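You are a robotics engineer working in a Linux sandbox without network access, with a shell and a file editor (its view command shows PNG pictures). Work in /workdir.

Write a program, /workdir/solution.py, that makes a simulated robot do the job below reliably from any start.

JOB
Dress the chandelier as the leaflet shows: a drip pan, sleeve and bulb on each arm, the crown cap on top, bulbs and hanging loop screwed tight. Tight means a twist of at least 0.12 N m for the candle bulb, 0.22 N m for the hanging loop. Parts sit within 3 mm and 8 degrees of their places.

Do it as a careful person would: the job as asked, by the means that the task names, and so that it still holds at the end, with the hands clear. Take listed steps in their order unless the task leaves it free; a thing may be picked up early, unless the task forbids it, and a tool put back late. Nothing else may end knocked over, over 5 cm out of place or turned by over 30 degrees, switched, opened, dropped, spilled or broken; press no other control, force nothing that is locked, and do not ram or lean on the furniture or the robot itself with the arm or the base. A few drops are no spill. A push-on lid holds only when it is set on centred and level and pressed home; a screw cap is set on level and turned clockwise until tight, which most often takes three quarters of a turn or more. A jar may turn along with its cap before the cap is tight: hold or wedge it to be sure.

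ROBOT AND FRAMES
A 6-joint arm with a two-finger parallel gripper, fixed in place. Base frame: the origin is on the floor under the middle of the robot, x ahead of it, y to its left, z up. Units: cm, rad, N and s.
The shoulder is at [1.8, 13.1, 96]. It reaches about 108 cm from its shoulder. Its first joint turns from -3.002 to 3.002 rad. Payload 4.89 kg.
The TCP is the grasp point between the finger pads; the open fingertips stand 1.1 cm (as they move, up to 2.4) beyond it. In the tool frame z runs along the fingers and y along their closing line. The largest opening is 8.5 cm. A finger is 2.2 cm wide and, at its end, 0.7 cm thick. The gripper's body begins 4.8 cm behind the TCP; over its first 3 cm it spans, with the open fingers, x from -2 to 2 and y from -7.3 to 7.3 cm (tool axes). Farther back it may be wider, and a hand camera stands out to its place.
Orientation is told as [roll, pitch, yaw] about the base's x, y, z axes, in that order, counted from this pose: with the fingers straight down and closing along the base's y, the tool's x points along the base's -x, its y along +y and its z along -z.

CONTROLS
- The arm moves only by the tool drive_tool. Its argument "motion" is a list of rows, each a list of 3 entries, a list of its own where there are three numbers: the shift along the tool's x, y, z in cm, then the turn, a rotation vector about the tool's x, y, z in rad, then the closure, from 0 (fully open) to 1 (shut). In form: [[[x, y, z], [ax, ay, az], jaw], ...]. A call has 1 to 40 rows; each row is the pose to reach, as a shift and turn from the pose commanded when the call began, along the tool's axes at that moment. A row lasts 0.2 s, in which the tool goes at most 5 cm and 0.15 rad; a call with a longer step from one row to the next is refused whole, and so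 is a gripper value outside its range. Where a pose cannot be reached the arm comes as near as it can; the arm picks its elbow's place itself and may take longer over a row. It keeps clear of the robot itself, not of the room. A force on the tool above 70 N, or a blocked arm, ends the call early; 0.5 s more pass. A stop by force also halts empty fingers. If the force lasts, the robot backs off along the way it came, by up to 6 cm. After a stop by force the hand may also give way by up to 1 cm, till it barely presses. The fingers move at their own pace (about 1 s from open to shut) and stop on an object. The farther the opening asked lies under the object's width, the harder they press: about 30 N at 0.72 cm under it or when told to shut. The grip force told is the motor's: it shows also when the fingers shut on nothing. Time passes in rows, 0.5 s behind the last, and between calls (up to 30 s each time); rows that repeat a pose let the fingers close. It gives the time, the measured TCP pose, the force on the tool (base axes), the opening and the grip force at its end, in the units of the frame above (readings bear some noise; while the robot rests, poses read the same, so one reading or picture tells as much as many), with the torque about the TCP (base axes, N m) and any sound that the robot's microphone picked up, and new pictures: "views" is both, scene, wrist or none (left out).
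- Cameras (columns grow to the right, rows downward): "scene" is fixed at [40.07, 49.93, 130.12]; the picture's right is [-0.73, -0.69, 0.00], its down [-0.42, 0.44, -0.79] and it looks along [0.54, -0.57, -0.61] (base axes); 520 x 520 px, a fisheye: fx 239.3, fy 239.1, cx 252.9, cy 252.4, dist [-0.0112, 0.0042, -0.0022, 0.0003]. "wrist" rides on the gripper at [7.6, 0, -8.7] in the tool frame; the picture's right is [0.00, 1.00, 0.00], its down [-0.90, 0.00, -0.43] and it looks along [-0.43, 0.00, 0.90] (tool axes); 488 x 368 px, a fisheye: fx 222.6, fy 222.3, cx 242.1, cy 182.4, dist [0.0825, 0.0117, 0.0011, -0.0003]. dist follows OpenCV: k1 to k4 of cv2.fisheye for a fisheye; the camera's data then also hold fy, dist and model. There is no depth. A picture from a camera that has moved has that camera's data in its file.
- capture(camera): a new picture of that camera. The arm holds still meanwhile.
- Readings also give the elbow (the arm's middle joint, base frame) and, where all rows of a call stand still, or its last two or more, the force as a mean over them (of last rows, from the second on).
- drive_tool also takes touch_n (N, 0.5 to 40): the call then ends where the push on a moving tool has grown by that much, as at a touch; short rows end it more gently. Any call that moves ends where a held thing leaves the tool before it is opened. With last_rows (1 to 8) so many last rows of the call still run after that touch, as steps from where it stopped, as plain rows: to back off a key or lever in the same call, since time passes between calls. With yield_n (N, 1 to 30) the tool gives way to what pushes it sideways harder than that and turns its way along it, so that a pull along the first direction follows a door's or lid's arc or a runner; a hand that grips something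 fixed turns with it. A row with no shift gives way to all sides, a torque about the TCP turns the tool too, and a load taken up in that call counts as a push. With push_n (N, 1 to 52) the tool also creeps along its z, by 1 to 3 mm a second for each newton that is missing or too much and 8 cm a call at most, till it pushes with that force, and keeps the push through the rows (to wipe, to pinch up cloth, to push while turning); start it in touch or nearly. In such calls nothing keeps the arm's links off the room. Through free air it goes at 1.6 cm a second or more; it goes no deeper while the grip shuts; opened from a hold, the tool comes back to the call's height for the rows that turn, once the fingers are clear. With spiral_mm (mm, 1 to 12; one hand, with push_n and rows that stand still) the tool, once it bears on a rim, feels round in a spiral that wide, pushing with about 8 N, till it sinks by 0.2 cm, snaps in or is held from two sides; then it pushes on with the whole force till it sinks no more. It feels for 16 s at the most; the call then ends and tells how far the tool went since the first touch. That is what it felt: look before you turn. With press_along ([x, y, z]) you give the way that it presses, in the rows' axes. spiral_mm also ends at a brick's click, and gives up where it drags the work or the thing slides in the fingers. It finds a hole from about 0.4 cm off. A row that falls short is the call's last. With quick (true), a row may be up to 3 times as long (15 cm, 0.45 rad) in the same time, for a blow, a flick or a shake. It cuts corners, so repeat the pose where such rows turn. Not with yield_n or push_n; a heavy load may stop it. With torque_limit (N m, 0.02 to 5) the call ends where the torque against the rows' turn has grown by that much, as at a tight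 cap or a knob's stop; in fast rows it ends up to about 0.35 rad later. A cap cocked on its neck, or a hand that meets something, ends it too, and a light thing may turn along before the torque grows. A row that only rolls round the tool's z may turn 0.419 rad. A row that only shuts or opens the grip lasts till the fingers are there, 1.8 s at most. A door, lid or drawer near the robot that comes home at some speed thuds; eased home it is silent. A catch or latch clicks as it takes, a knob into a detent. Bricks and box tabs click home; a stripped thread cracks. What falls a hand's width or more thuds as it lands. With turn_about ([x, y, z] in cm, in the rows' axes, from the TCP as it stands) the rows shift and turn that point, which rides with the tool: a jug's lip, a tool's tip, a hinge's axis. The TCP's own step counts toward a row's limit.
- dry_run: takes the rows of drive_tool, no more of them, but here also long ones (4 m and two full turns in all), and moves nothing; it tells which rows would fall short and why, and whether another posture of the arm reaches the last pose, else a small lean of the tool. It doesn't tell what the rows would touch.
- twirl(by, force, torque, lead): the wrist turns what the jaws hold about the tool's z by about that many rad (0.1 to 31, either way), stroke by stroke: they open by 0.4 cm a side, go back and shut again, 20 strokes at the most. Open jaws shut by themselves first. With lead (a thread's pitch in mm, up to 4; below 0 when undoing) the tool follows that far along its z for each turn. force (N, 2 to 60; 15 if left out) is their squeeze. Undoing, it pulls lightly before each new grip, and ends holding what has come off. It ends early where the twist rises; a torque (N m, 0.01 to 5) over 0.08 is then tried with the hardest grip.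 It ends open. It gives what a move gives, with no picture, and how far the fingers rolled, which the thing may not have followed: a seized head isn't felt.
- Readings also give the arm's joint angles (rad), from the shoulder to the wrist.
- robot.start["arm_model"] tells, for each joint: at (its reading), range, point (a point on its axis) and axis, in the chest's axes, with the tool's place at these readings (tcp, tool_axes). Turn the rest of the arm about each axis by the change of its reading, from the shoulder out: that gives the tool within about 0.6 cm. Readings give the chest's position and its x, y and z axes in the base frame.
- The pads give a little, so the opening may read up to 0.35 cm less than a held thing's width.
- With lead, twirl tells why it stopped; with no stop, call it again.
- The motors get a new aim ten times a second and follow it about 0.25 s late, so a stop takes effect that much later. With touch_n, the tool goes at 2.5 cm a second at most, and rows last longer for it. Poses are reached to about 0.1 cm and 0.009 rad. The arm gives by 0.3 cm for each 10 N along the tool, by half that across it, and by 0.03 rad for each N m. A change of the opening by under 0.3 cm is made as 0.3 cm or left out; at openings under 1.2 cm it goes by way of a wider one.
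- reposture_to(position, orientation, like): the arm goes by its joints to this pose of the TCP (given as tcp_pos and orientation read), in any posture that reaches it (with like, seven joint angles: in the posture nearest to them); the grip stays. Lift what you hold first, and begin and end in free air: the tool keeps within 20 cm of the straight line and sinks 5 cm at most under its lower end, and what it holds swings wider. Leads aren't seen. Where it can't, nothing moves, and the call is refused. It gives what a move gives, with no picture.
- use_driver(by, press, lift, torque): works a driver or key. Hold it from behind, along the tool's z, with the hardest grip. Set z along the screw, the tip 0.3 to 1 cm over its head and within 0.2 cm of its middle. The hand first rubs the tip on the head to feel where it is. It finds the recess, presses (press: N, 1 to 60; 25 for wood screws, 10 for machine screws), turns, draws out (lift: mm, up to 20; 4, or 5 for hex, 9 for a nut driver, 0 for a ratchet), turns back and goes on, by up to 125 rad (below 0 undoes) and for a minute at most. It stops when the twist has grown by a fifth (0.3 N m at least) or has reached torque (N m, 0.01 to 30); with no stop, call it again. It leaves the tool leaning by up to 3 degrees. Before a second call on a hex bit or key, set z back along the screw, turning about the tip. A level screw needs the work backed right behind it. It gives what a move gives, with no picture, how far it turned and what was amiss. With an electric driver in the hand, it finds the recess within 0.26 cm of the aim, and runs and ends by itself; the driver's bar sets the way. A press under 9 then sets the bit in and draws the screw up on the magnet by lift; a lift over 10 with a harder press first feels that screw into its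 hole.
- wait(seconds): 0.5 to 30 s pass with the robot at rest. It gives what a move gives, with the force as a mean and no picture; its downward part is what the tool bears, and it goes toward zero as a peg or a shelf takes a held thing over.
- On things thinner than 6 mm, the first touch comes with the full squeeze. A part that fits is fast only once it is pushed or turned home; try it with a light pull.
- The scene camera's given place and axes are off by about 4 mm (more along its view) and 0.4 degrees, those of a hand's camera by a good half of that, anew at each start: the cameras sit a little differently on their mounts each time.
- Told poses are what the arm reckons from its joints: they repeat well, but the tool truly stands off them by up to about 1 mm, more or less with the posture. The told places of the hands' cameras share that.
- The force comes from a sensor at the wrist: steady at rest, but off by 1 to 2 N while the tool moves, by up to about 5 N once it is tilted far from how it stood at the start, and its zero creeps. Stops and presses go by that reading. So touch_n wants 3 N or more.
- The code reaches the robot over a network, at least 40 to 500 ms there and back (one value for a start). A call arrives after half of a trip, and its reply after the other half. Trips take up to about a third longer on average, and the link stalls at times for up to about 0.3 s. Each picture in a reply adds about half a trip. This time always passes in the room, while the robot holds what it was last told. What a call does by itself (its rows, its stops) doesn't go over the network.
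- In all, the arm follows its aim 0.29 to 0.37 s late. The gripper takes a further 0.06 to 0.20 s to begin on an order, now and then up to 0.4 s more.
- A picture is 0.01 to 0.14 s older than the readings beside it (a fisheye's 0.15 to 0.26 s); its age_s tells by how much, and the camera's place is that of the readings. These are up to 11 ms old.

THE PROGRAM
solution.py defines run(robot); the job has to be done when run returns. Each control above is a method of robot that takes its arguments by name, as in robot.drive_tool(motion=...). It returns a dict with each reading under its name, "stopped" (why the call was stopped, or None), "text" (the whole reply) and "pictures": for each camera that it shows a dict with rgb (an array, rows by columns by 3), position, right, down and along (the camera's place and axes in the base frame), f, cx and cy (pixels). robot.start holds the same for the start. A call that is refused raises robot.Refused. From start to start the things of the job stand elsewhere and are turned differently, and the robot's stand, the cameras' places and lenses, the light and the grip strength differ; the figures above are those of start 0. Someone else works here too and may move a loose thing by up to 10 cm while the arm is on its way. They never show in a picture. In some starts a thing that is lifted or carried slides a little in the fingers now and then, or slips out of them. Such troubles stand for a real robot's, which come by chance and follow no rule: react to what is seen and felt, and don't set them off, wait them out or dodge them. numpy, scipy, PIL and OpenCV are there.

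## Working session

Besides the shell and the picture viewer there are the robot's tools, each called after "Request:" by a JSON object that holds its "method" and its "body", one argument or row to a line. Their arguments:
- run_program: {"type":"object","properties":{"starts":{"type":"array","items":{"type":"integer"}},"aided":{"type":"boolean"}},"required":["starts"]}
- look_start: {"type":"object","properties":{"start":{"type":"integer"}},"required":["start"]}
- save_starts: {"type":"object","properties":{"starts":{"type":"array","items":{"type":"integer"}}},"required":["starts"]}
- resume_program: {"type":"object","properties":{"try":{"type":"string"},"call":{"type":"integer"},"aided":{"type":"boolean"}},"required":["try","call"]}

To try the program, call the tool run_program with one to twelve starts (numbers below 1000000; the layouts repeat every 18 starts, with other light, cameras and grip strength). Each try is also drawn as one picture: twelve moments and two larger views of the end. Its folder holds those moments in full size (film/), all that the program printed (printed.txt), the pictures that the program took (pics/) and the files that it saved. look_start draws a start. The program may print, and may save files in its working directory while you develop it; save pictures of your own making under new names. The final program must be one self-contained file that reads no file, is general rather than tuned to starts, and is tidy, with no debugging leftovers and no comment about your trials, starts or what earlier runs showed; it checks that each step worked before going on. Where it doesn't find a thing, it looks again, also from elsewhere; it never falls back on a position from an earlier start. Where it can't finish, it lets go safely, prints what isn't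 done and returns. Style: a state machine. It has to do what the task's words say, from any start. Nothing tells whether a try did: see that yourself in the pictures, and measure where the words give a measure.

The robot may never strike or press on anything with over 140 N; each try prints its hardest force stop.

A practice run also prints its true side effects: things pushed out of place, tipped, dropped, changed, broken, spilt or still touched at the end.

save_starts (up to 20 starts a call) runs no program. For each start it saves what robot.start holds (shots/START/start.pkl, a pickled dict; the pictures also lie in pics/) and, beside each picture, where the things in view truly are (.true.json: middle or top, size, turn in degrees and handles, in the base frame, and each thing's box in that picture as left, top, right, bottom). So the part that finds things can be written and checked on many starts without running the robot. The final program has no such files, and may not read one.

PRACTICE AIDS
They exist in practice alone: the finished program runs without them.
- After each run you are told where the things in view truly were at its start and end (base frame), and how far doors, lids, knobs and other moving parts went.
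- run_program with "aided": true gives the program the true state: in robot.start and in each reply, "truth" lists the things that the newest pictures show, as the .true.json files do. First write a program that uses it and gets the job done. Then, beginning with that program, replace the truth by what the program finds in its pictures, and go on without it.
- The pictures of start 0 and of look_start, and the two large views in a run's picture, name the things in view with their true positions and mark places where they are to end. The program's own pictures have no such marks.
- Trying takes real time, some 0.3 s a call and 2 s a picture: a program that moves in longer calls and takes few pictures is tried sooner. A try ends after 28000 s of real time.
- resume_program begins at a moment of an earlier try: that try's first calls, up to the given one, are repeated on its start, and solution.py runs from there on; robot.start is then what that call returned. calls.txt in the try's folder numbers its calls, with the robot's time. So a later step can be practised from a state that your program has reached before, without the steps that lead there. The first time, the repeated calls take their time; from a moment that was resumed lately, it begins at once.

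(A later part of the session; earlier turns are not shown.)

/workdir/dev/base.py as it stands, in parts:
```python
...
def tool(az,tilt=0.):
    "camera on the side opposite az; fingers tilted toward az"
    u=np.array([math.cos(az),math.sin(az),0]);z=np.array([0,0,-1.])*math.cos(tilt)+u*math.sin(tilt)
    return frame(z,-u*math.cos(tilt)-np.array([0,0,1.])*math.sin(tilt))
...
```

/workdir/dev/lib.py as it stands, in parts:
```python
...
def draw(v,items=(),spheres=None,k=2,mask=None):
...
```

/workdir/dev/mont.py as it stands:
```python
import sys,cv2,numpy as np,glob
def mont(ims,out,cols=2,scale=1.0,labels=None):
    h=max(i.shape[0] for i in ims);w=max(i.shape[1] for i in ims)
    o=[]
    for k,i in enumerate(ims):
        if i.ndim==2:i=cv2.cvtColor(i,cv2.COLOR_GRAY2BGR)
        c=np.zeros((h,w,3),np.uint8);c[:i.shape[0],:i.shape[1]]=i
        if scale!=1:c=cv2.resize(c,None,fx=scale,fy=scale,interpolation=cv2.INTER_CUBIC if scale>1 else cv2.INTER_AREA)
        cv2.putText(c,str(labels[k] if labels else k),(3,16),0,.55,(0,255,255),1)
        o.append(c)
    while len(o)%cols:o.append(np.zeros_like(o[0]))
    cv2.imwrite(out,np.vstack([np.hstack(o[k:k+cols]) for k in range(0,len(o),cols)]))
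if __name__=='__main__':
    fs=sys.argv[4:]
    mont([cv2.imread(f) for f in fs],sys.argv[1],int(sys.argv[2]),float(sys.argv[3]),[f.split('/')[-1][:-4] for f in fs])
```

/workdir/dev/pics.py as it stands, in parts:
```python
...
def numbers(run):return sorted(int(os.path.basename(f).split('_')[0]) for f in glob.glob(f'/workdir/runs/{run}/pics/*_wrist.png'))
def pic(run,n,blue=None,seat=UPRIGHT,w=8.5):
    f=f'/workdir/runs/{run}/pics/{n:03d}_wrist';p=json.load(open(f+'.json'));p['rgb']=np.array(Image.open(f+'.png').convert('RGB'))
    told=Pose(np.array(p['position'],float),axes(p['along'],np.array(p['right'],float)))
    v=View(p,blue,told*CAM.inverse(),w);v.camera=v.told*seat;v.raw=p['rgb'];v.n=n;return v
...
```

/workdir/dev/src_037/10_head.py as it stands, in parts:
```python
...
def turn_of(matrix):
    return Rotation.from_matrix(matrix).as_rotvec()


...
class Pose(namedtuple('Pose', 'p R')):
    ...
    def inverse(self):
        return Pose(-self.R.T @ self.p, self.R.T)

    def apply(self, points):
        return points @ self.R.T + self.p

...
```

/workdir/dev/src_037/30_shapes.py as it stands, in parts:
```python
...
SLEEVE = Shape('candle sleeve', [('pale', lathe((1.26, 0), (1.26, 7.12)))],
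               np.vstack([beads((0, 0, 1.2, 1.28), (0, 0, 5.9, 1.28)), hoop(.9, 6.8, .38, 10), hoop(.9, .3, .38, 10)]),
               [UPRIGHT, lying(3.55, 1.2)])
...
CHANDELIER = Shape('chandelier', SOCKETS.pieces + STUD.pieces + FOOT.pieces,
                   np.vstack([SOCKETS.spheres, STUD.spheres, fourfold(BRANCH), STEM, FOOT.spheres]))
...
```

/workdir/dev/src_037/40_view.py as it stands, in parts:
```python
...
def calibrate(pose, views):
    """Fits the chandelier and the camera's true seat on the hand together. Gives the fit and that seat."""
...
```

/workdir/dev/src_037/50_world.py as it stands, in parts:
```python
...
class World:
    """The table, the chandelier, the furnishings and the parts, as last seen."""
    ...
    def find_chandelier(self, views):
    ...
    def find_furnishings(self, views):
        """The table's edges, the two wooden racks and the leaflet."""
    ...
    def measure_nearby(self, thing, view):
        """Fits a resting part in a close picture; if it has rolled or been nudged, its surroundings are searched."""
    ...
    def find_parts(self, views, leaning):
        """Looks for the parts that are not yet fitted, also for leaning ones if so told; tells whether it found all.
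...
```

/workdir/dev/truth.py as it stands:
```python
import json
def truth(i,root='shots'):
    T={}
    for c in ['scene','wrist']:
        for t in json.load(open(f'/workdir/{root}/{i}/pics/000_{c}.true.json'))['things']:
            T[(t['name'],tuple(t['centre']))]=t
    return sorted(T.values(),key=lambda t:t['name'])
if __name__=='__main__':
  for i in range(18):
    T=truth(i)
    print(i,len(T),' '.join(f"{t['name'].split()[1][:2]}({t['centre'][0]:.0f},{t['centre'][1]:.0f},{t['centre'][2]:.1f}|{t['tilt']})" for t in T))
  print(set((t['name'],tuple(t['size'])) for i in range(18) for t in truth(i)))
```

```bash
cd /workdir/dev; cat src/60_arm.py; sed -n 1,230p src/70_job.py
```

```text
# ---------------------------------------------------------------- moving

class Mishap(Exception):
    """A step did not go as planned."""


class Arm:
    """Sends the tool along paths of base-frame poses and keeps the latest readings."""

    def __init__(self, robot):
        self.robot = robot
        self.closure = 0.
        self.read(robot.start)
        self.aim = self.pose

    def read(self, reply):
        self.pose = Pose(np.array(reply['tcp_pos'], float),
                         Rotation.from_euler('xyz', reply['orientation']).as_matrix() * (-1, 1, -1))
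        self.opening, self.squeeze = reply['gripper_width'], reply['gripper_force']
        self.force, self.torque = np.array(reply['contact_force'], float), np.array(reply['torque'], float)
        self.stopped = reply['stopped']

    def send(self, poses, **limits):
        """One call with these rows. Rows count from the commanded pose, which has to be reckoned along."""
        back = self.aim.inverse()
        rows = [[(back * a).p.tolist(), turn_of((back * a).R).tolist(), self.closure] for a in poses]
        self.read(self.robot.drive_tool(motion=rows, **limits))
        distance, angle = poses[-1].gap(self.pose)
        arrived = not self.stopped and distance < .8 + .01 * self.aim.gap(poses[-1])[0] and angle < .1
        if self.stopped and 'measured' not in self.stopped:
            passed = [self.aim] + along([self.aim] + poses, .05, .005)
            self.aim = min(passed, key=lambda a: np.dot(a.gap(self.pose), (1, 10)))
        else:
            self.aim = poses[-1] if arrived else self.pose
        return arrived

    def anchor(self):
        """Counts the next move from where the tool truly is, which takes out the error of the moves before."""
        self.aim = self.pose

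    def follow(self, poses, step=4.5, angle=.14, **limits):
        """Goes through the poses in straight legs; tells whether the tool got to the end."""
        rows = along([self.aim] + list(poses), step, angle)
        while rows:
            n = next((i for i, a in enumerate(rows) if i == 39 or self.aim.gap(a)[1] > 2.8), len(rows))
            now, rows = rows[:n], rows[n:]
            if not self.send(now if rows else now + now[-1:], **limits):
                return False
        return True

    def creep(self, poses, step=.4, touch=8):
        """The same, slowly, and only until the tool touches something."""
        return self.follow(poses, step, step / 12, touch_n=touch)

    def feel(self):
        """Presses down lightly and feels round in a spiral; tells whether the load came to be held from the sides."""
        self.send([self.aim] * 3, push_n=6, spiral_mm=4, press_along=(-UP @ self.aim.R).tolist())
        self.anchor()
        return 'two sides' in (self.stopped or '')

    def twist(self, axis, readings=1):
        """The torque about the upright through this point, as the mean of some readings."""
        total = 0.
        for i in range(readings):
            if i:
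                self.send([self.aim])
            total += self.torque[2] + np.cross(self.pose.p - axis, self.force)[2] / 100
        return total / readings

    def jaws(self, opening):
        self.closure = float(np.clip(1 - opening / OPEN, 0, 1))
        self.send([self.aim] * 3)


# ---------------------------------------------------------------- the job

class Job:
    """The state machine. Each state is a method that does one step, checks it, and returns the next state."""
    PATIENCE = 24       # fresh starts and mishaps without progress, after which the job is given up
    # Rings of survey views about the arm's first axis: radius, degrees between views, tilt and swivel of the hand.
    SWEEPS = [[(51, 22, -.1, 0), (75, 14, -.05, 0)], [(42, 25, -.1, .9), (62, 17, -.1, -.9), (78, 15, .05, .9)],
              [(48, 21, -.1, -1.5), (68, 15, 0, 1.5)]]

    def __init__(self, robot):
        self.robot, self.arm, self.world = robot, Arm(robot), World()
        self.kinematics = Kinematics(robot.start)
        self.planner = Planner(self.kinematics, self.world)
        self.home = self.arm.pose
        self.seat, self.blue = UPRIGHT, None        # the camera's error on the hand, and the table's colour
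        self.awkward = []                           # parts that cannot go straight onto the chandelier
        self.thing = self.pick = self.delivery = None
        self.venture = None                         # the pose that is to blame if the present step goes wrong
        self.held, self.aside = None, False         # the part's pose in the hand, and whether it goes back to the table
        self.towing = None                          # a part that the held sleeve is to move, and the sleeve's path
        self.arc, self.notch, self.turns = None, 0, 0.
        self.attempts = self.setbacks = 0

    def run(self):
        """Steps through the states. A failed step, a refused call or an unusable picture leads to recovery."""
        state = self.survey
        while state:
            try:
                state = state()
            except (Mishap, self.robot.Refused, ValueError, cv2.error) as trouble:
                print(f'{state.__name__}: {trouble}')
                self.setbacks += 1
                if state == self.finish:
                    break
                state = self.recover if self.setbacks < self.PATIENCE else self.finish
        for shape in ORDER[len(self.world.fitted):]:
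            print(f'Not done: a {shape.name} is not on.')
        for thing in self.world.fitted:
            if thing.slack:
                print(f'Not done: a {thing.shape.name} is not tight.')

    # ---- what the states share

    def look(self):
        view = View(self.robot.capture(camera='wrist')['pictures']['wrist'], self.blue, self.arm.pose, self.arm.opening)
        view.camera, self.blue = view.told * self.seat, view.blue
        return view

    def situation(self):
        """The space round the hand, its opening and its load."""
        if self.held:
            return self.planner.space(self.thing), self.arm.opening, placed(self.held, self.thing.shape.spheres)
        return self.planner.space(), self.arm.opening, None

    def withdraw(self, planned=None):
        """Leaves a tight place; by the way planned before, or else upward, if no better one is found."""
        space, opening, load = self.situation()
        if space.clearance(self.arm.aim, opening, load) < Space.FREE:
            way = space.way_out(self.arm.aim, opening, load) or planned or [self.arm.aim.moved(UP * 3)]
            if not self.arm.creep(way, .5, 15):
                raise Mishap(self.arm.stopped or 'the way out is blocked')

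    def travel(self, goal):
        """Goes to a pose in the open; tells whether it got there."""
        space, opening, load = self.situation()
        self.arm.anchor()
        legs = space.route(self.arm.aim, goal, opening, load)
        arrived = legs and all(self.arm.follow([leg.at(i) for i in range(len(leg.p) - 1, 0, -2)][::-1]) for leg in legs)
        if legs and self.arm.stopped:
            raise Mishap(self.arm.stopped)
        return bool(arrived)

    def sweep(self, rings):
        """Pictures from above, from all places on these rings that look onto the table."""
        origin, views = self.kinematics.origin * (1, 1, 0), []
        ground = level_grid((-110, -130), (130, 130), 1.5) + UP * TABLE
        blue = np.zeros(ground.shape[:2], np.uint8)
        poses = [Pose(origin + radius * heading(a) + UP * 109, hand_axes(a + swivel, tilt))
                 for radius, step, tilt, swivel in rings for a in np.radians(np.arange(-130 // step * step, 131, step))]
        seen = [View(picture) for picture in self.robot.start['pictures'].values()]
        while True:
            for view in seen:
                blue |= View.sample(view.share('table') * view.free, view.pixels(ground)) > .7
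            hull = cv2.convexHull(np.float32(ground[largest_patch(blue, 3)][:, :2]))
            wanted = [i for i, a in enumerate(poses) if cv2.pointPolygonTest(hull, a.p[:2].tolist(), True) > -9]
            if not wanted:
                return views
            pose = poses.pop(min(wanted, key=lambda i: np.linalg.norm(poses[i].p - self.arm.pose.p)))
            seen = [self.look()] if self.travel(pose) else []
            views += seen

    def circle(self, target, swivels, tilt, places):
        """Pictures of a point from several sides, with the point at one of these places in the tool frame."""
        views = []
        for R in hand_axes(self.kinematics.outward(target) + np.radians(swivels), tilt):
            if any(self.travel(Pose(target - R @ place, R)) for place in places):
                views.append(self.look())
        return views

    def sight_part(self):
        """Measures the part on the table in a new picture; if nothing of it shows there, it is struck off."""
        found = self.world.measure_nearby(self.thing, self.look())
        if found.seen > .5 and found.match < .15:
            self.world.loose.remove(self.thing)
            raise Mishap(f'the {self.thing.shape.name} is no longer where it was')
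        return found

    def has_grip(self, width):
        return self.arm.squeeze > 6 and abs(self.arm.opening - width) < .75

    def let_go(self):
        self.held = None
        self.arm.jaws(self.pick.grip.width + 1.6)
        self.withdraw()

    def swing(self, notch):
        """Moves the open fingers along their arc round the part."""
        notches = np.linspace(self.notch, notch, 2 + abs(notch - self.notch) // 2).round().astype(int)
        if not self.arm.follow([self.arc.at(i).moved(self.thing.pose.p) for i in notches]):
            raise Mishap(f'the hand cannot get round the {self.thing.shape.name}')
        self.notch = notch

    # ---- the states

    def survey(self):
        """Finds the chandelier, the furnishings and all loose parts."""
        world, views = self.world, []
        self.arm.jaws(OPEN)
        for count, rings in enumerate(self.SWEEPS):
            views += self.sweep(rings)
            if not views:
                raise Mishap('the hand cannot get over the table')
            if not world.chandelier:
                if not world.find_chandelier(views):
                    continue
                views += self.circle(world.chandelier.pose.p + 14 * UP, (-150, -80, 80, 150), -.1,
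                                     [(-15, 0, 20), (-11, 0, 20), (-7, 0, 21)])
                found, self.seat = calibrate(world.chandelier.pose, views)
                world.chandelier.pose = found.pose
            elif count == 1:
                views += self.circle(world.chandelier.pose.p, (-150, -90, -30, 30, 90, 150), .1,
                                     [(-16, 0, 26), (-14, 0, 33), (-8, 0, 36)])
            world.find_furnishings(views)
            if world.find_parts(views, leaning=count > 0):
                break
        if not world.chandelier:
            raise Mishap('the chandelier is not in sight')
        self.awkward = [t for t in world.loose if not self.planner.outlook(t).fetch(t)]
        return self.choose

    def choose(self):
        """Picks the next part of the leaflet's order, or a part that has to be set aside first."""
        world, planner = self.world, self.planner
        self.thing, self.setbacks = next((t for t in world.fitted if t.slack), None), self.setbacks + 1
        if self.setbacks > self.PATIENCE or len(world.fitted) == len(ORDER) and not self.thing:
            return self.finish
        if self.thing:
            return self.check
        shape = ORDER[len(world.fitted)]
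        due = [t for t in world.loose if t.shape is shape]
        due.sort(key=lambda t: (world.failures(t), t not in self.awkward))
        urgent = [t for t in due if t in self.awkward]
        trapped = [t for t in world.loose if t in self.awkward and t not in due]

        def blockers(things):
            return (other for t in things for other in planner.blockers(t))
        tactics = [(2 * trapped, 'aside'), (blockers(trapped), 'aside'), (trapped, 'tow'),
                   (urgent, 'fit'), (urgent, 'aside'), (blockers(urgent), 'aside'), (urgent, 'tow'),
                   (due, 'fit'), (due, 'aside'), (blockers(due), 'aside'), (due, 'tow')]
        for thing, tactic in ((t, tactic) for things, tactic in tactics for t in things):
            self.aside = tactic != 'fit'
            self.pick, path = planner.tow(thing) if tactic == 'tow' else (planner.fetch(thing, self.aside), None)
            if self.pick:
                self.thing, self.towing = self.pick.thing, (thing, path) if tactic == 'tow' else None
                return self.approach
        raise Mishap(f'no {shape.name} is within reach')

    def approach(self):
        """Goes over the part, measures it again, and puts the open fingers round it."""
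        thing, pick = self.thing, self.pick
        way, self.venture = [pick.pose] + pick.empty, pick.pose
        self.arm.jaws(pick.opening)
        if not self.travel(way[-1]):
            raise Mishap(f'no way leads to the {thing.shape.name}')
        found = self.sight_part()
        if found.seen > .25:
            if found.match < (.4 if thing.studied else .62):
                return self.study
            shift, thing.pose = found.pose * thing.pose.inverse(), found.pose
            if np.dot(pick.pose.gap(shift * pick.pose), (1, 3)) > .6:
                return self.choose
            self.pick = pick._replace(part=shift * pick.part, pose=shift * pick.pose)
            way = [shift * pose for pose in way]
        self.arm.anchor()
        if not self.arm.creep(way[::-1]) and self.arm.pose.gap(way[0])[0] > .25:
            raise Mishap(f'the fingers touched something on the way to the {thing.shape.name}')
        return self.grip

    def study(self):
        """Looks from several sides at a part that does not show as expected: it may lean on something."""
        thing, world, views = self.thing, self.world, [self.look()]
        views += self.circle(thing.middle, (-130, -45, 45, 130), .3, [(2, 0, 10), (0, 0, 16), (-2, 0, 26)])
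        masks = [world.sight(view, thing.spheres, thing) for view in views]
        fits = [measure(thing.shape, thing.pose, views, masks) for measure in (world.measure, world.measure_leaning)]
        found = max(fits, key=lambda f: f.match)
        if found.match < .3:
            world.loose.remove(thing)
        if found.match < .45 or thing.studied:
            raise Mishap(f'the {thing.shape.name} cannot be made out')
        thing.pose, thing.studied = found.pose, True
        return self.choose

    def grip(self):
        """Centres the fingers by a last picture, closes them, and lifts."""
        thing, pick, arm = self.thing, self.pick, self.arm
        found = self.sight_part()
        shift = found.pose * thing.pose.inverse() if found.match > .5 and found.seen > .25 else UPRIGHT
        pose, part, thing.pose = shift * pick.pose, shift * pick.part, shift * thing.pose
        if np.dot(pose.gap(pick.pose), (1, 3)) > 1:
            self.withdraw(pick.empty)
            return self.choose
        if pose.gap(arm.pose)[0] > .08:
            arm.anchor()
            arm.creep([pose], .1)
        for harder in (0, .35):
            arm.jaws(pick.grip.width - .45 - harder)
            if arm.squeeze > 10:
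                break
        if not self.has_grip(pick.grip.width):
            raise Mishap(f'the fingers missed the {thing.shape.name}')
```

```bash
cd /workdir/dev; sed -n 230,460p src/70_job.py
```

```text
            raise Mishap(f'the fingers missed the {thing.shape.name}')
        held = arm.pose.inverse() * part
        centre = (held * pick.grip.frame).p
        if pick.grip.firm:
            held = held.turned(shortest_turn(held.R[:, 2], unit(held.R[:, 2] * (1, 0, 1))), centre)
        self.held, self.attempts = held.moved(np.array([0, -pick.grip.aside - centre[1], 0])), 0
        thing.pose = part
        try:
            self.withdraw(pick.laden)
        except Mishap:
            stuck = self.has_grip(pick.grip.width)
            if stuck:
                arm.creep([pose], .3)
            self.let_go()
            spot = self.world.post_under(thing)
            if not stuck or not thing.slack or spot is None:
                raise
            # A bulb or loop that its post does not let go is on it after all, and only has to be screwed tight.
            self.world.put_on(thing, spot, part.R)
            return self.embrace
        return self.tow if self.towing else self.carry

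    def tow(self):
        """Moves a part that is out of reach to a better place, with the end of the held sleeve."""
        (far, points), arm = self.towing, self.arm
        self.held = arm.pose.inverse() * fit_in_hand(SLEEVE, arm.pose * self.held, self.look(), .12).pose
        way = self.planner.pull(far, points, self.thing, self.held)
        if not way or not self.travel(way[0]) or not self.has_grip(self.pick.grip.width):
            raise Mishap(f'the sleeve did not get to the {far.shape.name}')
        arm.anchor()
        if not arm.creep(way, touch=7):
            raise Mishap('the sleeve caught on something')
        far.pose = far.pose.moved(points[-2] - points[0])
        self.withdraw()
        return self.carry

    def carry(self):
        """Brings the part over its post, or over a free place on the table."""
        thing, width = self.thing, self.pick.grip.width
        ends = (self.planner.set_downs if self.aside else self.planner.deliveries)(thing, self.held, width)
        self.venture = None
        self.delivery = next((end for end in ends[:12] if self.travel(end.look)), None)
        if not self.delivery:
            raise Mishap(f'there is no way with the {thing.shape.name}')
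        if not self.has_grip(width):
            raise Mishap(f'the {thing.shape.name} has slipped out')
        self.venture = self.delivery.release
        return self.set_down if self.aside else self.align

    def set_down(self):
        """Lays the part on the table and measures where it has come to rest."""
        thing, arm = self.thing, self.arm
        if arm.creep([self.delivery.hover], touch=6):
            arm.creep([self.delivery.release.moved(UP * -.3)], .1, 5)
        thing.pose = arm.pose * self.held
        thing.pose = thing.pose.moved(UP * (TABLE - thing.lowest))
        self.let_go()
        if thing.leaning or self.towing:
            return self.survey
        found = self.sight_part()
        if found.match < .45:
            raise Mishap(f'the {thing.shape.name} is not where it was laid')
        thing.pose, self.awkward = found.pose, [t for t in self.awkward if t is not thing]
        return self.choose

    def align(self):
        """Measures the part in the hand and its post in one picture, and brings the one over the other."""
        thing, arm, mount = self.thing, self.arm, MOUNTS[self.thing.shape]
        view = self.look()
        drop = (self.delivery.release * self.held).p[2] - TABLE
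        found = fit_in_hand(thing.shape, arm.pose * self.held, view, .05 if self.attempts else .12)
        slid, self.held = found.pose.gap(arm.pose * self.held), arm.pose.inverse() * found.pose
        if np.dot(slid, (1, 5)) > .8 and self.attempts < 3:
            self.attempts += 1
            return self.carry
        post = UPRIGHT.moved(self.delivery.spot)
        mask = self.world.sight(view, placed(post, mount.post.spheres), thing)
        mask &= view.clear_of(placed(found.pose, thing.shape.spheres))
        seen = fit(mount.post, post, [view], [mask], (.08, .08, .03, 1e-4, 1e-4, 1e-4), spans=(3, 2, 1.5, 1, 1))
        spot = (seen.pose.p if seen.match > .4 and seen.seen > .2 else post.p) * (1, 1, 0) + UP * TABLE
        upright = Pose(spot, shortest_turn(found.pose.R[:, 2], UP) @ found.pose.R) * self.held.inverse()
        self.delivery = self.delivery._replace(hover=upright.moved(UP * (mount.entry + .4)),
                                               release=upright.moved(UP * drop))
        arm.anchor()
        if not arm.follow([self.delivery.hover.moved(UP * .6)], 1.5):
            raise Mishap(arm.stopped or 'the arm fell short')
        return self.insert

    def insert(self):
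        """Lowers the part onto its post; where it lands on something, the wrist feels round for the way in."""
        thing, arm, mount, delivery = self.thing, self.arm, MOUNTS[self.thing.shape], self.delivery
        end = delivery.release.moved(UP * (.1 if thing.shape in (PAN, SLEEVE) else -.5))
        mouth = delivery.hover.moved(-UP * min(2., delivery.hover.p[2] - end.p[2]))

        def excess():
            """How far the part is still too high, if it is still held."""
            return (arm.pose * self.held).p[2] - TABLE - mount.caught if self.has_grip(self.pick.grip.width) else 0.
        for goal, step, touch in ((delivery.hover, .3, 6), (mouth, .12, 6), (end, .3, 7)):
            arm.anchor()
            if not arm.creep([goal], step, touch):
                break
        confined = (thing.shape is LOOP or excess() > 0) and arm.feel()
        way_back = [arm.aim.moved(UP * (delivery.look.p - arm.aim.p)), delivery.look]
        if excess() > .3 * confined and arm.creep(way_back, .5, 12):
            self.attempts += 1
            if self.attempts > 3:
                raise Mishap(f'the {thing.shape.name} does not go on')
            return self.align
        self.world.put_on(thing, delivery.spot, (delivery.release * self.held).R)
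        self.let_go()
        return self.check

    def check(self):
        """Looks whether the part sits where it belongs, from more sides if one picture leaves a doubt."""
        thing, world, views = self.thing, self.world, [self.look()]
        for swivels in ((), (-60, 0, 60), (-120, 120, 180)):
            views += self.circle(thing.middle, swivels, .45, [(4, 0, 10), (3, 0, 15), (2, 0, 20)]) if swivels else []
            found = world.measure_on_post(thing, views, TABLE + MOUNTS[thing.shape].entry + .3)
            off = found.pose.gap(thing.pose)[0] + .5 * np.linalg.norm(found.pose.R[:, 2] - UP)
            if found.match > .5 and found.seen > .3 and off < .45:
                self.venture, self.setbacks = None, self.setbacks * thing.slack
                return self.embrace if thing.slack else self.choose
        if thing.shape in THREADS and not thing.slack:
            thing.slack = True
            raise Mishap(f'the {thing.shape.name} is not home')
        world.fitted.remove(thing)
        world.loose.append(thing)
        if thing.shape in TOPPLES:
            thing.pose = thing.pose * upside_down(.4 if thing.shape is PAN else 1.5)
            flipped = world.measure_on_post(thing, views)
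            found = flipped if flipped.match > found.match - .05 else found
        thing.pose = found.pose
        raise Mishap(f'the {thing.shape.name} does not sit on its post')

    def embrace(self):
        """Puts the open fingers round a bulb or the loop, and finds its axis by pictures from two sides."""
        thing, arm, thread = self.thing, self.arm, THREADS[self.thing.shape]
        self.arc, self.turns, space = self.planner.arc(thing), 0., self.planner.space()
        arm.jaws(thread.clearing)
        for self.notch in range(0, len(self.arc.p) if self.arc else 0, NOTCHES // 12):
            pose = self.arc.at(self.notch).moved(thing.pose.p)
            way = space.way_out(pose, thread.clearing)
            if way and self.travel(way[-1]):
                break
        else:
            raise Mishap(f'the hand cannot get round the {thing.shape.name}')
        arm.anchor()
        if not arm.creep(way[::-1] + [pose]):
            raise Mishap(f'the fingers touched the {thing.shape.name} too soon')
        views = []
        for notch in (min(NOTCHES // 4, len(self.arc.p) - 1), 0):
            self.swing(notch)
            views.append(self.look())
        found = self.world.measure_on_post(thing, views)
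        if found.match > .35:
            thing.pose = Pose(np.append(found.pose.p[:2], thing.pose.p[2]), axes(UP, found.pose.R[:, 0]))
        arm.anchor()
        return self.stroke

    def stroke(self):
        """Grips the part and turns it clockwise, to the arc's end or until the wrist feels the twist that it needs."""
        thing, arm, arc = self.thing, self.arm, self.arc
        thread, mount = THREADS[thing.shape], MOUNTS[thing.shape]
        by_faces = abs(arc.R[:NOTCHES // 2 + 1, :, 1] @ thing.pose.R[:, 0]).argmin()
        self.swing(by_faces if thing.shape is LOOP else 0)
        idle, twist, bias = arm.twist(thing.pose.p, 2), 0., arm.force
        arm.jaws(thread.holding)
        if not self.has_grip(thread.width):
            raise Mishap(f'the fingers missed the {thing.shape.name}')
        while self.notch < len(arc.p) - 1 and twist < thread.twist:
            # A push from the side shows that the true axis lies that way.
            push = (arm.force - bias) * (1, 1, 0)
            thing.pose = thing.pose.moved(.015 * (push - np.clip(push, -2.5, 2.5)))
            gently = twist > .35 * thread.twist or arm.stopped
            steps = np.arange(min(2 if gently else 38, len(arc.p) - self.notch))
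            poses = [arc.at(self.notch + i).moved(thing.pose.p - UP * thread.lead * i / NOTCHES) for i in steps]
            if not arm.follow(poses[1:], **({} if gently else {'torque_limit': .4 * thread.twist})) and gently:
                raise Mishap(f'the hand cannot turn the {thing.shape.name}')
            done = np.argmin([pose.gap(arm.aim)[1] for pose in poses])
            self.notch, self.turns = self.notch + done, self.turns + done / NOTCHES
            down = -UP * done / NOTCHES
            thing.pose = Pose(thing.pose.p + down * thread.lead, turn(down * 2 * np.pi) @ thing.pose.R)
            twist = abs(arm.twist(thing.pose.p) - idle)
        loaded = arm.twist(thing.pose.p, 4 if twist > .5 * thread.twist else 1)
        arm.jaws(thread.clearing)
        thing.pose.p[2] = max(thing.pose.p[2], TABLE + mount.home)
        if twist > .5 * thread.twist and abs(loaded - arm.twist(thing.pose.p, 4)) > .85 * thread.twist:
            thing.pose.p[2], thing.slack = TABLE + mount.home, False
            self.withdraw()
            return self.check
        if self.turns > (mount.rest - mount.home) / thread.lead + 4:
            raise Mishap(f'the {thing.shape.name} does not get tight')
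        return self.stroke

    def recover(self):
        """Puts down what is still held and gets clear, before looking at everything again."""
        if self.venture:
            self.world.failed.append(self.venture)
        self.venture = None
        if self.held and self.has_grip(self.pick.grip.width):
            self.aside = True
            self.withdraw()
            return self.carry
        self.held = None
        if self.arm.squeeze > 3:
            self.arm.jaws(self.arm.opening + 1.2)
        self.withdraw()
        return self.survey

    def finish(self):
        """Lowers what is still held until it rests on something, and takes the hand clear of the work."""
        if self.arm.squeeze > 3:
            if self.held:
                below = self.arm.aim.moved(-UP * np.arange(0, 80, .5)[:, None])
                barred = self.planner.space(self.thing).clearance(below, self.arm.opening) < Space.TIGHT
                self.arm.creep([below.at(max(barred.argmax() - 1, 0))], .5, 7)
            self.held = None
            self.arm.jaws(self.arm.opening + 1.6)
        self.withdraw()
        self.travel(self.home)


def run(robot):
    Job(robot).run()
```

```bash
cd /workdir; ls runs | tail -14; cat dev/pics.py; cat dev/sheet.py; cat dev/q4.py; cat dev/patch.py; cat dev/build.sh; cat dev/ed.py
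```

```text
035_start114
035_start115
035_start121
036_start112
037_start116
037_start117
037_start118
037_start119
037_start120
037_start122
037_start123
037_start124
037_start125
037_start130
from lib import *
import json,os
from PIL import Image
CAM=Pose(np.array([7.6,0,-8.7]),axes(unit(np.array([-.43,0,.9])),np.array([0,1.,0])))
def numbers(run):return sorted(int(os.path.basename(f).split('_')[0]) for f in glob.glob(f'/workdir/runs/{run}/pics/*_wrist.png'))
def pic(run,n,blue=None,seat=UPRIGHT,w=8.5):
    f=f'/workdir/runs/{run}/pics/{n:03d}_wrist';p=json.load(open(f+'.json'));p['rgb']=np.array(Image.open(f+'.png').convert('RGB'))
    told=Pose(np.array(p['position'],float),axes(p['along'],np.array(p['right'],float)))
    v=View(p,blue,told*CAM.inverse(),w);v.camera=v.told*seat;v.raw=p['rgb'];v.n=n;return v
def setup(run):
    N=numbers(run)[1:];V=[];blue=None
    for n in N:
        v=pic(run,n,blue)
        if v.tool.p[2]<103:break
        V.append(v);blue=v.blue
    W=World();assert W.find_chandelier(V)
    f,seat=calibrate(W.chandelier.pose,V);W.chandelier.pose=f.pose;W.find_furnishings(V)
    for shape in ORDER[:-1]:W.fitted.append(Thing(shape,UPRIGHT.moved(W.posts(shape)[0]+UP*MOUNTS[shape].home)))
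    return W,seat,blue
import cv2, numpy as np, sys
def sheet(items,out='/tmp/a.png',cols=4):
    ims=[]
    for run,n in items:
        im=cv2.imread(f'/workdir/runs/{run}/pics/{n:03d}_wrist.png')
        cv2.putText(im,f'{run[9:]}:{n}',(180,360),0,0.8,(0,255,255),2)
        ims.append(im)
    while len(ims)%cols: ims.append(np.zeros_like(ims[0]))
    cv2.imwrite(out,np.vstack([np.hstack(ims[i:i+cols]) for i in range(0,len(ims),cols)]))
if __name__=='__main__':sheet(eval(sys.argv[1]),*sys.argv[2:3])
from pics import *
W,seat,blue=setup(sys.argv[1])
open('patch4.py','w').write(f'''
_init = Job.__init__
def init(self, robot):
    _init(self, robot); W = self.world
    W.chandelier = Thing(CHANDELIER, Pose(np.array({W.chandelier.pose.p.tolist()}), np.array({W.chandelier.pose.R.tolist()})))
    self.seat = Pose(np.array({seat.p.tolist()}), np.array({seat.R.tolist()}))
    for shape in ORDER[:-1]:
        t = Thing(shape, UPRIGHT.moved(W.posts(shape)[0] + UP * MOUNTS[shape].home)); t.slack = False; W.fitted.append(t)
    robot.start = dict(robot.start); robot.start.setdefault('pictures', {{}})
Job.__init__ = init
''')
print(W.chandelier.pose.p,seat.p)


# ================= development only
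import pickle, sys, time, traceback
np.set_printoptions(precision=2, suppress=True, linewidth=250)
_log = open('log.txt', 'w'); _rec = []; _S = dict(pic=0, call=0, state='', truth=None, clock=0, job=None)
def L(*a): print(*a, file=_log, flush=True)
class _Robot:
    def __init__(s, r): s.r, s.start, s.Refused = r, r.start, r.Refused
    def __getattr__(s, n):
        def f(**k):
            rep = getattr(s.r, n)(**k); _S['call'] += 1; _S['rep'] = rep
            if rep.get('truth'): _S['truth'] = rep['truth']
            if 'clock' in rep: _S['clock'] = rep['clock']
            if 'leant' in rep.get('text', ''): L('   LEANT', rep['text'][rep['text'].index('leant') - 14:][:70].replace(chr(10), ' '), rep['joint angles'])
            if rep.get('sound'): L('   SOUND', rep['sound'])
            if n == 'capture': _S['pic'] += 1; _S['picture'] = rep['pictures']['wrist']
            return rep
        return f
def _truth(name, p):
    c = [t for t in _S['truth'] or [] if t['name'] == name]
    if not c: return ''
    t = min(c, key=lambda t: np.linalg.norm(t['centre'] - p)); return f"T{t['centre']} {t['yaw']} {t['tilt']} d={t['centre'] - p}"
_MID = {'drip pan': .8, 'candle sleeve': 3.55, 'candle bulb': 4.85, 'crown cap': .75, 'hanging loop': 3.}
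_send = Arm.send
def send(self, poses, **k):
    ok = _send(self, poses, **k)
    L(f"   #{_S['call']} n{len(poses)}", *[a[:6] for a in k if a != 'press_along'], self.pose.p, 'e', self.pose.p - poses[-1].p, (1000 * turn_of(self.pose.R @ poses[-1].R.T)).round().astype(int), 'F', self.force, 'T', self.torque, 'w', self.opening, self.squeeze, (self.stopped or '').replace('stopped in ','')[:50])
    return ok
Arm.send = send
def _logged(name, function, get):
    def f(*a, **k):
        r = function(*a, **k); shape, pose = get(*a); m = UP * _MID.get(shape.name, 0)
        L(f"   {name} pic{_S['pic']} {shape.name} match {r.match:.2f} seen {r.seen:.2f} at", r.pose.apply(m), 'moved', r.pose.p - pose.p, np.degrees(turn_of(r.pose.R @ pose.R.T)).round(1), _truth(shape.name, r.pose.apply(m)))
        if _rec: _rec[-1]['fits'].append((shape.name, tuple(pose), tuple(r.pose)))
        return r
    return f
fit_in_hand = _logged('hand', fit_in_hand, lambda s, p, *a: (s, p))
World.measure_nearby = _logged('near', World.measure_nearby, lambda w, t, *a: (t.shape, t.pose))
World.measure_on_post = _logged('post', World.measure_on_post, lambda w, t, *a: (t.shape, t.pose))
_look = Job.look
def look(self):
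    v = _look(self); p = dict(_S['picture']); p['rgb'] = cv2.imencode('.png', p['rgb'])[1]
    _rec.append(dict(pic=p, state=_S['state'], tool=tuple(self.arm.pose), w=self.arm.opening, seat=tuple(self.seat), blue=v.blue, fits=[], truth=_S['truth'], call=_S['call'],
                     table=self.world.table and (tuple(self.world.table), self.world.half), held=self.held and tuple(self.held), things=[(t.shape.name, tuple(t.pose)) for t in self.world.things()]))
    return v
Job.look = look
def _wrap(n):
    state = getattr(Job, n)
    def step(self):
        _S['state'] = n; t = time.process_time()
        L(f"== {n} call {_S['call']} clock {_S['clock']}", self.thing.shape.name if self.thing else '', f'fitted {len(self.world.fitted)}', f'turns {self.turns:.2f} arc {len(self.arc.p)} tilt {np.degrees(np.arccos(min(1, -self.arc.R[0, 2, 2]))):.0f}' if n == 'stroke' else '')
        if n == 'approach': p = self.pick; L(f'   pick aside={self.aside} cost {p.cost:.1f} h {p.grip.frame.p[2]} w {p.grip.width} pitch {p.pitch:.0f} open {p.opening:.1f} at', p.thing.middle)
        try: r = state(self)
        except Exception as e:
            L('!! MISHAP', n, repr(e)); _S['mis'] = _S.get('mis', 0) + 1
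            if _S['mis'] >= PATIENCE: self.setbacks = 99
            raise
        if n == 'survey':
            L('   seat', self.seat.p, 1000 * turn_of(self.seat.R), 'chandelier', self.world.chandelier.pose.p, 'loose', len(self.world.loose), 'pics', _S['pic'], 'awkward', [(t.shape.name, t.middle) for t in self.awkward])
        if n == 'study': t_ = self.thing; L('   studied', t_.pose.apply(UP * _MID[t_.shape.name]), np.degrees(np.arccos(t_.pose.R[2, 2])).round(), _truth(t_.shape.name, t_.middle))
        if n == 'stroke' and not self.thing.slack: L(f'   TIGHT turns {self.turns:.2f}')
        if time.process_time() - t > 3: L(f'   cpu {time.process_time() - t:.0f}')
        return r
    step.__name__ = n; setattr(Job, n, step)
for _n in 'survey choose approach study grip tow carry set_down align insert check embrace stroke recover finish'.split(): _wrap(_n)
def run(robot):
    try: Job(_Robot(robot)).run()
    except Exception: L(traceback.format_exc()); print(traceback.format_exc()[-600:])
    pickle.dump(_rec, open('rec.pkl', 'wb'))
#!/bin/bash
cd /workdir/dev
python3 - "$@" <<'P'
import glob,sys
s='\n\n\n'.join(open(f).read().strip('\n') for f in sorted(glob.glob('src/*.py')))+'\n'
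if len(sys.argv)>1:s+=open('patch.py').read()+f'PATIENCE = {sys.argv[1]}\n'
open('../solution.py','w').write(s);compile(s,'s','exec');print(s.count('\n'),'lines')
P
def sub(f,a,b,all=False):
    f='/workdir/dev/'+f;s=open(f).read();assert a in s,(f,a[:80]);assert all or s.count(a)==1,(f,'many',a[:80]);open(f,'w').write(s.replace(a,b))
def between(f,a,b,new):
    f='/workdir/dev/'+f;s=open(f).read();i=s.index(a);j=s.index(b,i+1) if b else len(s);open(f,'w').write(s[:i]+new+s[j:])
```

```bash
cd /workdir/runs/037_start122; ls; cat printed.txt | head -40; sed -n 60,100p calls.txt | cut -c1-260
```

```text
calls.txt
film
film.png
pics
printed.txt
solution.py
approach: the fingers touched something on the way to the candle sleeve
choose: no candle sleeve is within reach
choose: no candle sleeve is within reach
choose: no candle sleeve is within reach
choose: no candle sleeve is within reach
choose: no candle sleeve is within reach
choose: no candle sleeve is within reach
choose: no candle sleeve is within reach
choose: no candle sleeve is within reach
choose: no candle sleeve is within reach
choose: no candle sleeve is within reach
choose: no candle sleeve is within reach
Not done: a candle sleeve is not on.
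Not done: a candle bulb is not on.
Not done: a candle bulb is not on.
Not done: a candle bulb is not on.
Not done: a candle bulb is not on.
Not done: a crown cap is not on.
Not done: a hanging loop is not on.
60 224.0 s drive_tool
61 224.0 s capture
62 229.6 s drive_tool
63 229.7 s capture
64 233.1 s drive_tool
65 235.0 s drive_tool
66 240.2 s drive_tool
67 242.6 s drive_tool
68 246.2 s drive_tool
69 249.7 s drive_tool
70 251.4 s drive_tool
71 255.8 s drive_tool
72 255.8 s capture
73 264.6 s drive_tool
74 270.0 s drive_tool
75 278.6 s drive_tool
76 287.1 s drive_tool
77 293.4 s drive_tool
78 295.8 s drive_tool
79 295.8 s capture
80 300.5 s drive_tool
81 306.4 s drive_tool
82 308.6 s drive_tool
83 312.1 s drive_tool
84 319.6 s drive_tool
85 319.7 s capture
86 322.3 s drive_tool
87 322.4 s capture
88 324.9 s drive_tool
89 325.0 s capture
90 333.6 s drive_tool
91 337.9 s drive_tool
92 338.0 s capture
93 346.8 s drive_tool
94 346.9 s capture
95 349.4 s drive_tool
96 349.5 s capture
97 352.1 s drive_tool
98 352.2 s capture
99 376.5 s drive_tool
100 385.1 s drive_tool
```

```bash
cd /workdir/dev; python3 sheet.py "[('037_start122',n) for n in __import__('pics').numbers('037_start122') if 95<=n<=125]"; python3 -c "
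import pics
print([n for n in pics.numbers('037_start122') if 60<=n<=135])"
```

```text
[62, 64, 75, 82, 84, 95, 105, 112, 114, 116, 120, 122, 124, 127, 133]
```

View /tmp/a.png

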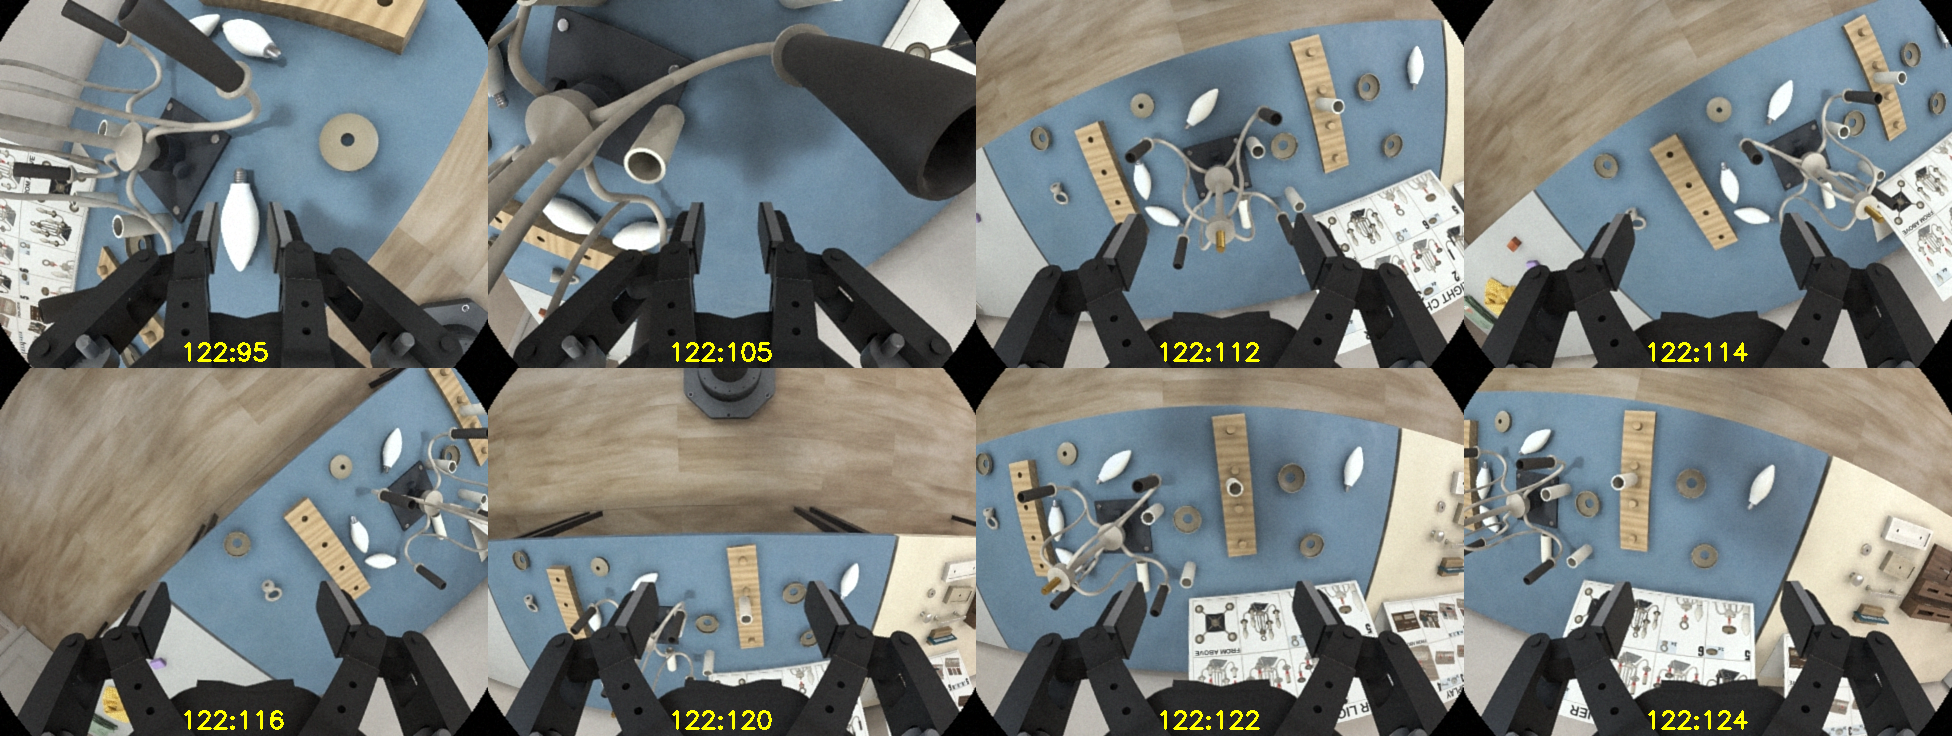

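```bash
cd /workdir/runs; ls -d *start14 *start32 *start50 *start68 *start86 *start104 2>/dev/null; ls 037_start122/film; cat ../dev/p0.py; cat ../dev/lib.py; cat ../dev/q5.py
```

```text
012_start14
013_start14
015_start14
024_start14
025_start32
026_start50
030_start86
033_start104
00_0s.png
01_61s.png
02_115s.png
03_180s.png
04_265s.png
05_376s.png
06_541s.png
07_780s.png
08_1082s.png
09_1272s.png
10_1523s.png
11_1748s.png
from lib import *
SH={s.name:s for s in (PAN,SLEEVE,BULB,CAP,LOOP,CHANDELIER,BLOCK,BOARD,LEAFLET)}
def world_pkl(i):
    c,f,l,t,h=pickle.load(open(f'/workdir/data/world{i}.pkl','rb'));W=World()
    g=lambda ts:[Thing(SH[n],Pose(p,R)) for n,p,R in ts]
    W.chandelier=g(c)[0];W.furnishings=g(f);W.loose=g(l);W.table=Pose(*t);W.half=h
    if i==10:W.loose.append(Thing(SLEEVE,Pose(np.array([59.8,-1.1,74.]),np.eye(3))))
    if i==14:W.loose.append(Thing(SLEEVE,Pose(np.array([78.1,3.,75.15]),np.eye(3))))
    return W
def top(W,k=4.4,extra=None):
    im=np.full((int(80*k),int(128*k),3),255,np.uint8);T=W.table.inverse()
    f=lambda p:(int((p[0]+64)*k*16),int((40-p[1])*k*16))
    cv2.rectangle(im,f((-60,-35)),f((60,35)),(220,190,160),-1,8,4)
    col={PAN:(40,90,140),SLEEVE:(0,160,0),BULB:(255,255,255),CAP:(0,0,255),LOOP:(255,0,255),CHANDELIER:(0,0,0),BLOCK:(100,170,210),BOARD:(130,200,240),LEAFLET:(180,180,180)}
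    for t in W.furnishings+W.loose+W.fitted+[W.chandelier]:
        for s in placed(T,t.spheres):cv2.circle(im,f(s),int(s[3]*k*16),col[t.shape],-1,cv2.LINE_AA,4)
    for r in (60,80,90):cv2.circle(im,f(T.apply(np.array([6,0,74.]))),int(r*k*16),(0,200,255),1,cv2.LINE_AA,4)
    return im
if __name__=='__main__':
    mont([top(world_pkl(i)) for i in range(18)],'m.png',3,1)
import glob,pickle,sys,time
sys.path.insert(0,'/workdir/dev')
for f in sorted(glob.glob('/workdir/dev/src/*.py')):exec(compile(open(f).read(),f,'exec'))
from truth import truth
from mont import mont
np.set_printoptions(precision=3,suppress=True,linewidth=220)
def load(path,skip=0):
    S=pickle.load(open(path,'rb'))[skip:];V=[];blue=None
    for s in S:
        v=View(s,blue,Pose(s['tcp'],s['R']) if 'scene' not in str(s['tag']) else None,s.get('w',8.5));v.raw=s['rgb'];v.tag=s['tag'];V.append(v)
        if v.tool is not None:blue=v.blue
    return V
def survey(i):return load(f'/workdir/data/survey{i}.pkl',2)
def draw(v,items=(),spheres=None,k=2,mask=None):
    im=cv2.resize(v.raw[:,:,::-1],None,fx=k,fy=k,interpolation=cv2.INTER_CUBIC)
    if mask is not None:im[cv2.resize(mask,None,fx=k,fy=k,interpolation=cv2.INTER_NEAREST)==0,2]=110
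    for shape,pose,col in items:
        p=v.outline(shape,pose)[0]
        for u in np.rint((v.pixels(p)+.5)*k-.5).astype(int):
            if 0<=u[0]<im.shape[1] and 0<=u[1]<im.shape[0]:im[u[1],u[0]]=col
    if spheres is not None:
        for s in spheres:
            u=(v.pixels(s[:3])+.5)*k-.5;cv2.circle(im,(int(u[0]*16),int(u[1]*16)),int(16*k*s[3]*v.focal[0]/np.linalg.norm(s[:3]-v.camera.p)),(0,255,0),1,cv2.LINE_AA,4)
    return im

KIND={'pan':PAN,'sleeve':SLEEVE,'cap':CAP,'bulb':BULB,'loop':LOOP}
def rect(v,o,u,w,ur,wr,res=.03,grid=1):
    a,b=np.meshgrid(np.arange(*ur,res),np.arange(wr[1],wr[0],-res))
    im=cv2.remap(v.raw[:,:,::-1].copy(),v.pixels(o+a[...,None]*u+b[...,None]*w).astype(np.float32),None,cv2.INTER_CUBIC)
    f=lambda x,y:(int(round((x-ur[0])/res)),int(round((wr[1]-y)/res)))
    for x in np.arange(math.ceil(ur[0]),ur[1],grid):
        for y in np.arange(math.ceil(wr[0]),wr[1],grid):cv2.circle(im,f(x,y),1,(0,0,255) if x%5==0 or y%5==0 else (0,255,255),-1)
    return im,f
MID={'drip pan':.8,'candle sleeve':3.55,'candle bulb':4.85,'crown cap':.75,'hanging loop':3.}

def world_of(i):
    V=survey(i);W=World();assert W.find_chandelier(V)
    f,seat=calibrate(W.chandelier.pose,V);W.chandelier.pose=f.pose;W.find_furnishings(V)
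    return V,W,not W.find_parts(V,False)
from pics import *
def best(run,p,lo=0,hi=9999,maxd=30):
    out=[]
    for n in numbers(run):
        if not lo<=n<=hi:continue
        c=json.load(open(f'/workdir/runs/{run}/pics/{n:03d}_wrist.json'))
        d=np.array(p)-c['position'];z=d@c['along'];ang=math.acos(z/np.linalg.norm(d))
        if ang<.65 and np.linalg.norm(d)<maxd:out.append((n,round(float(np.linalg.norm(d))),round(ang,2)))
    return out
if __name__=='__main__':
    print(best('035_start112',(54.5,-42.5,75),maxd=25))
    print(best('035_start112',(33.5,-65.5,76),maxd=38))
    print(numbers('035_start112')[:150])
    print(best('035_start108',(81.4,14.9,86.7)),numbers('035_start113')[-8:])
```

```bash
cd /workdir/dev; cat > r1.py <<'E'
from pics import *
run='037_start122'
N=numbers(run)[1:];V=[];blue=None
for n in N:
    v=pic(run,n,blue)
    if v.tool.p[2]<100:break
    V.append(v);blue=v.blue
print([v.n for v in V])
W=World();assert W.find_chandelier(V)
f,seat=calibrate(W.chandelier.pose,V);W.chandelier.pose=f.pose;W.find_furnishings(V)
print(f.pose.p,f.match,seat.p,turn_of(seat.R))
print(W.find_parts(V,False))
for t in W.loose:print(t.shape.name,t.pose.p,t.middle,t.pose.R[:,2])
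t=min(W.loose,key=lambda t:np.linalg.norm(t.middle-(92.4,-19,78.3)))
print('local',W.chandelier.pose.inverse().apply(t.pose.p))
v=pic(run,105,blue,seat,3.6)
print('tool',v.tool.p,v.tool.R)
g=W.measure_nearby(t,v);print(g.pose.p,g.pose.R[:,2],g.match,g.seen,g.pose.p-t.pose.p)
cv2.imwrite('/tmp/a.png',draw(v,[(SLEEVE,t.pose,(0,0,255)),(SLEEVE,g.pose,(0,255,0)),(CHANDELIER,W.chandelier.pose,(255,255,0))],k=3))
pickle.dump((W.chandelier.pose,[(x.shape.name,tuple(x.pose)) for x in W.furnishings],[(x.shape.name,tuple(x.pose)) for x in W.loose],tuple(W.table),W.half),open('/tmp/w122.pkl','wb')) if 0 else None
E
python3 r1.py; cat /workdir/shots/*/pics/*.true.json 2>/dev/null | head -0; ls /workdir/shots | head -50
```

```text
[4, 7, 9, 12, 14, 17, 19, 23]
[ 86.48  -19.901  73.999] 0.7155939106728177 [ 0.036  0.135 -0.074] [-0.001  0.     0.004]
True
candle bulb [ 79.683 -22.411  75.73 ] [ 76.456 -26.005  75.73 ] [-0.668 -0.744 -0.   ]
hanging loop [ 82.883 -54.093  75.675] [ 85.775 -54.702  74.993] [ 0.953 -0.2   -0.225]
candle bulb [ 79.386 -35.093  75.73 ] [ 84.131 -35.999  75.73 ] [ 0.982 -0.188 -0.   ]
candle bulb [ 80.828 -19.315  75.73 ] [ 77.717 -15.62   75.73 ] [-0.644  0.765 -0.   ]
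candle bulb [ 97.45 -30.9   75.73] [ 94.163 -34.44   75.73 ] [-0.681 -0.733  0.   ]
candle sleeve [ 92.324 -18.942  74.805] [ 92.329 -18.947  78.355] [ 0.001 -0.001  1.   ]
drip pan [76.494 14.625 74.   ] [76.494 14.625 74.961] [0. 0. 1.]
candle sleeve [95.963 -5.912 74.   ] [95.963 -5.912 77.55 ] [0. 0. 1.]
drip pan [ 68.355 -57.431  74.   ] [ 68.355 -57.431  74.96 ] [ 0. -0.  1.]
candle sleeve [ 82.974 -11.996  74.   ] [ 82.974 -11.996  77.55 ] [0. 0. 1.]
drip pan [90.641 20.777 74.   ] [90.641 20.777 74.961] [0. 0. 1.]
crown cap [ 69.963 -30.991  74.   ] [ 69.963 -30.991  74.62 ] [ 0. -0.  1.]
drip pan [84.946 -5.883 74.   ] [84.946 -5.883 74.96 ] [ 0. -0.  1.]
candle sleeve [78.055  3.02  75.239] [78.062  3.031 78.789] [0.002 0.003 1.   ]
local [ 4.811 -3.455  0.805]
tool [ 97.846 -18.722  85.151] [[-0.47   0.875  0.12 ]
 [ 0.853  0.485 -0.191]
 [-0.226  0.013 -0.974]]
[ 92.424 -19.016  74.687] [0.003 0.002 1.   ] 0.9429034057933362 1.0 [ 0.1   -0.073 -0.118]
0
1
10
11
12
13
14
15
16
17
18
19
2
20
21
22
23
24
25
26
27
28
29
3
30
31
32
33
34
35
4
5
6
7
8
9
```

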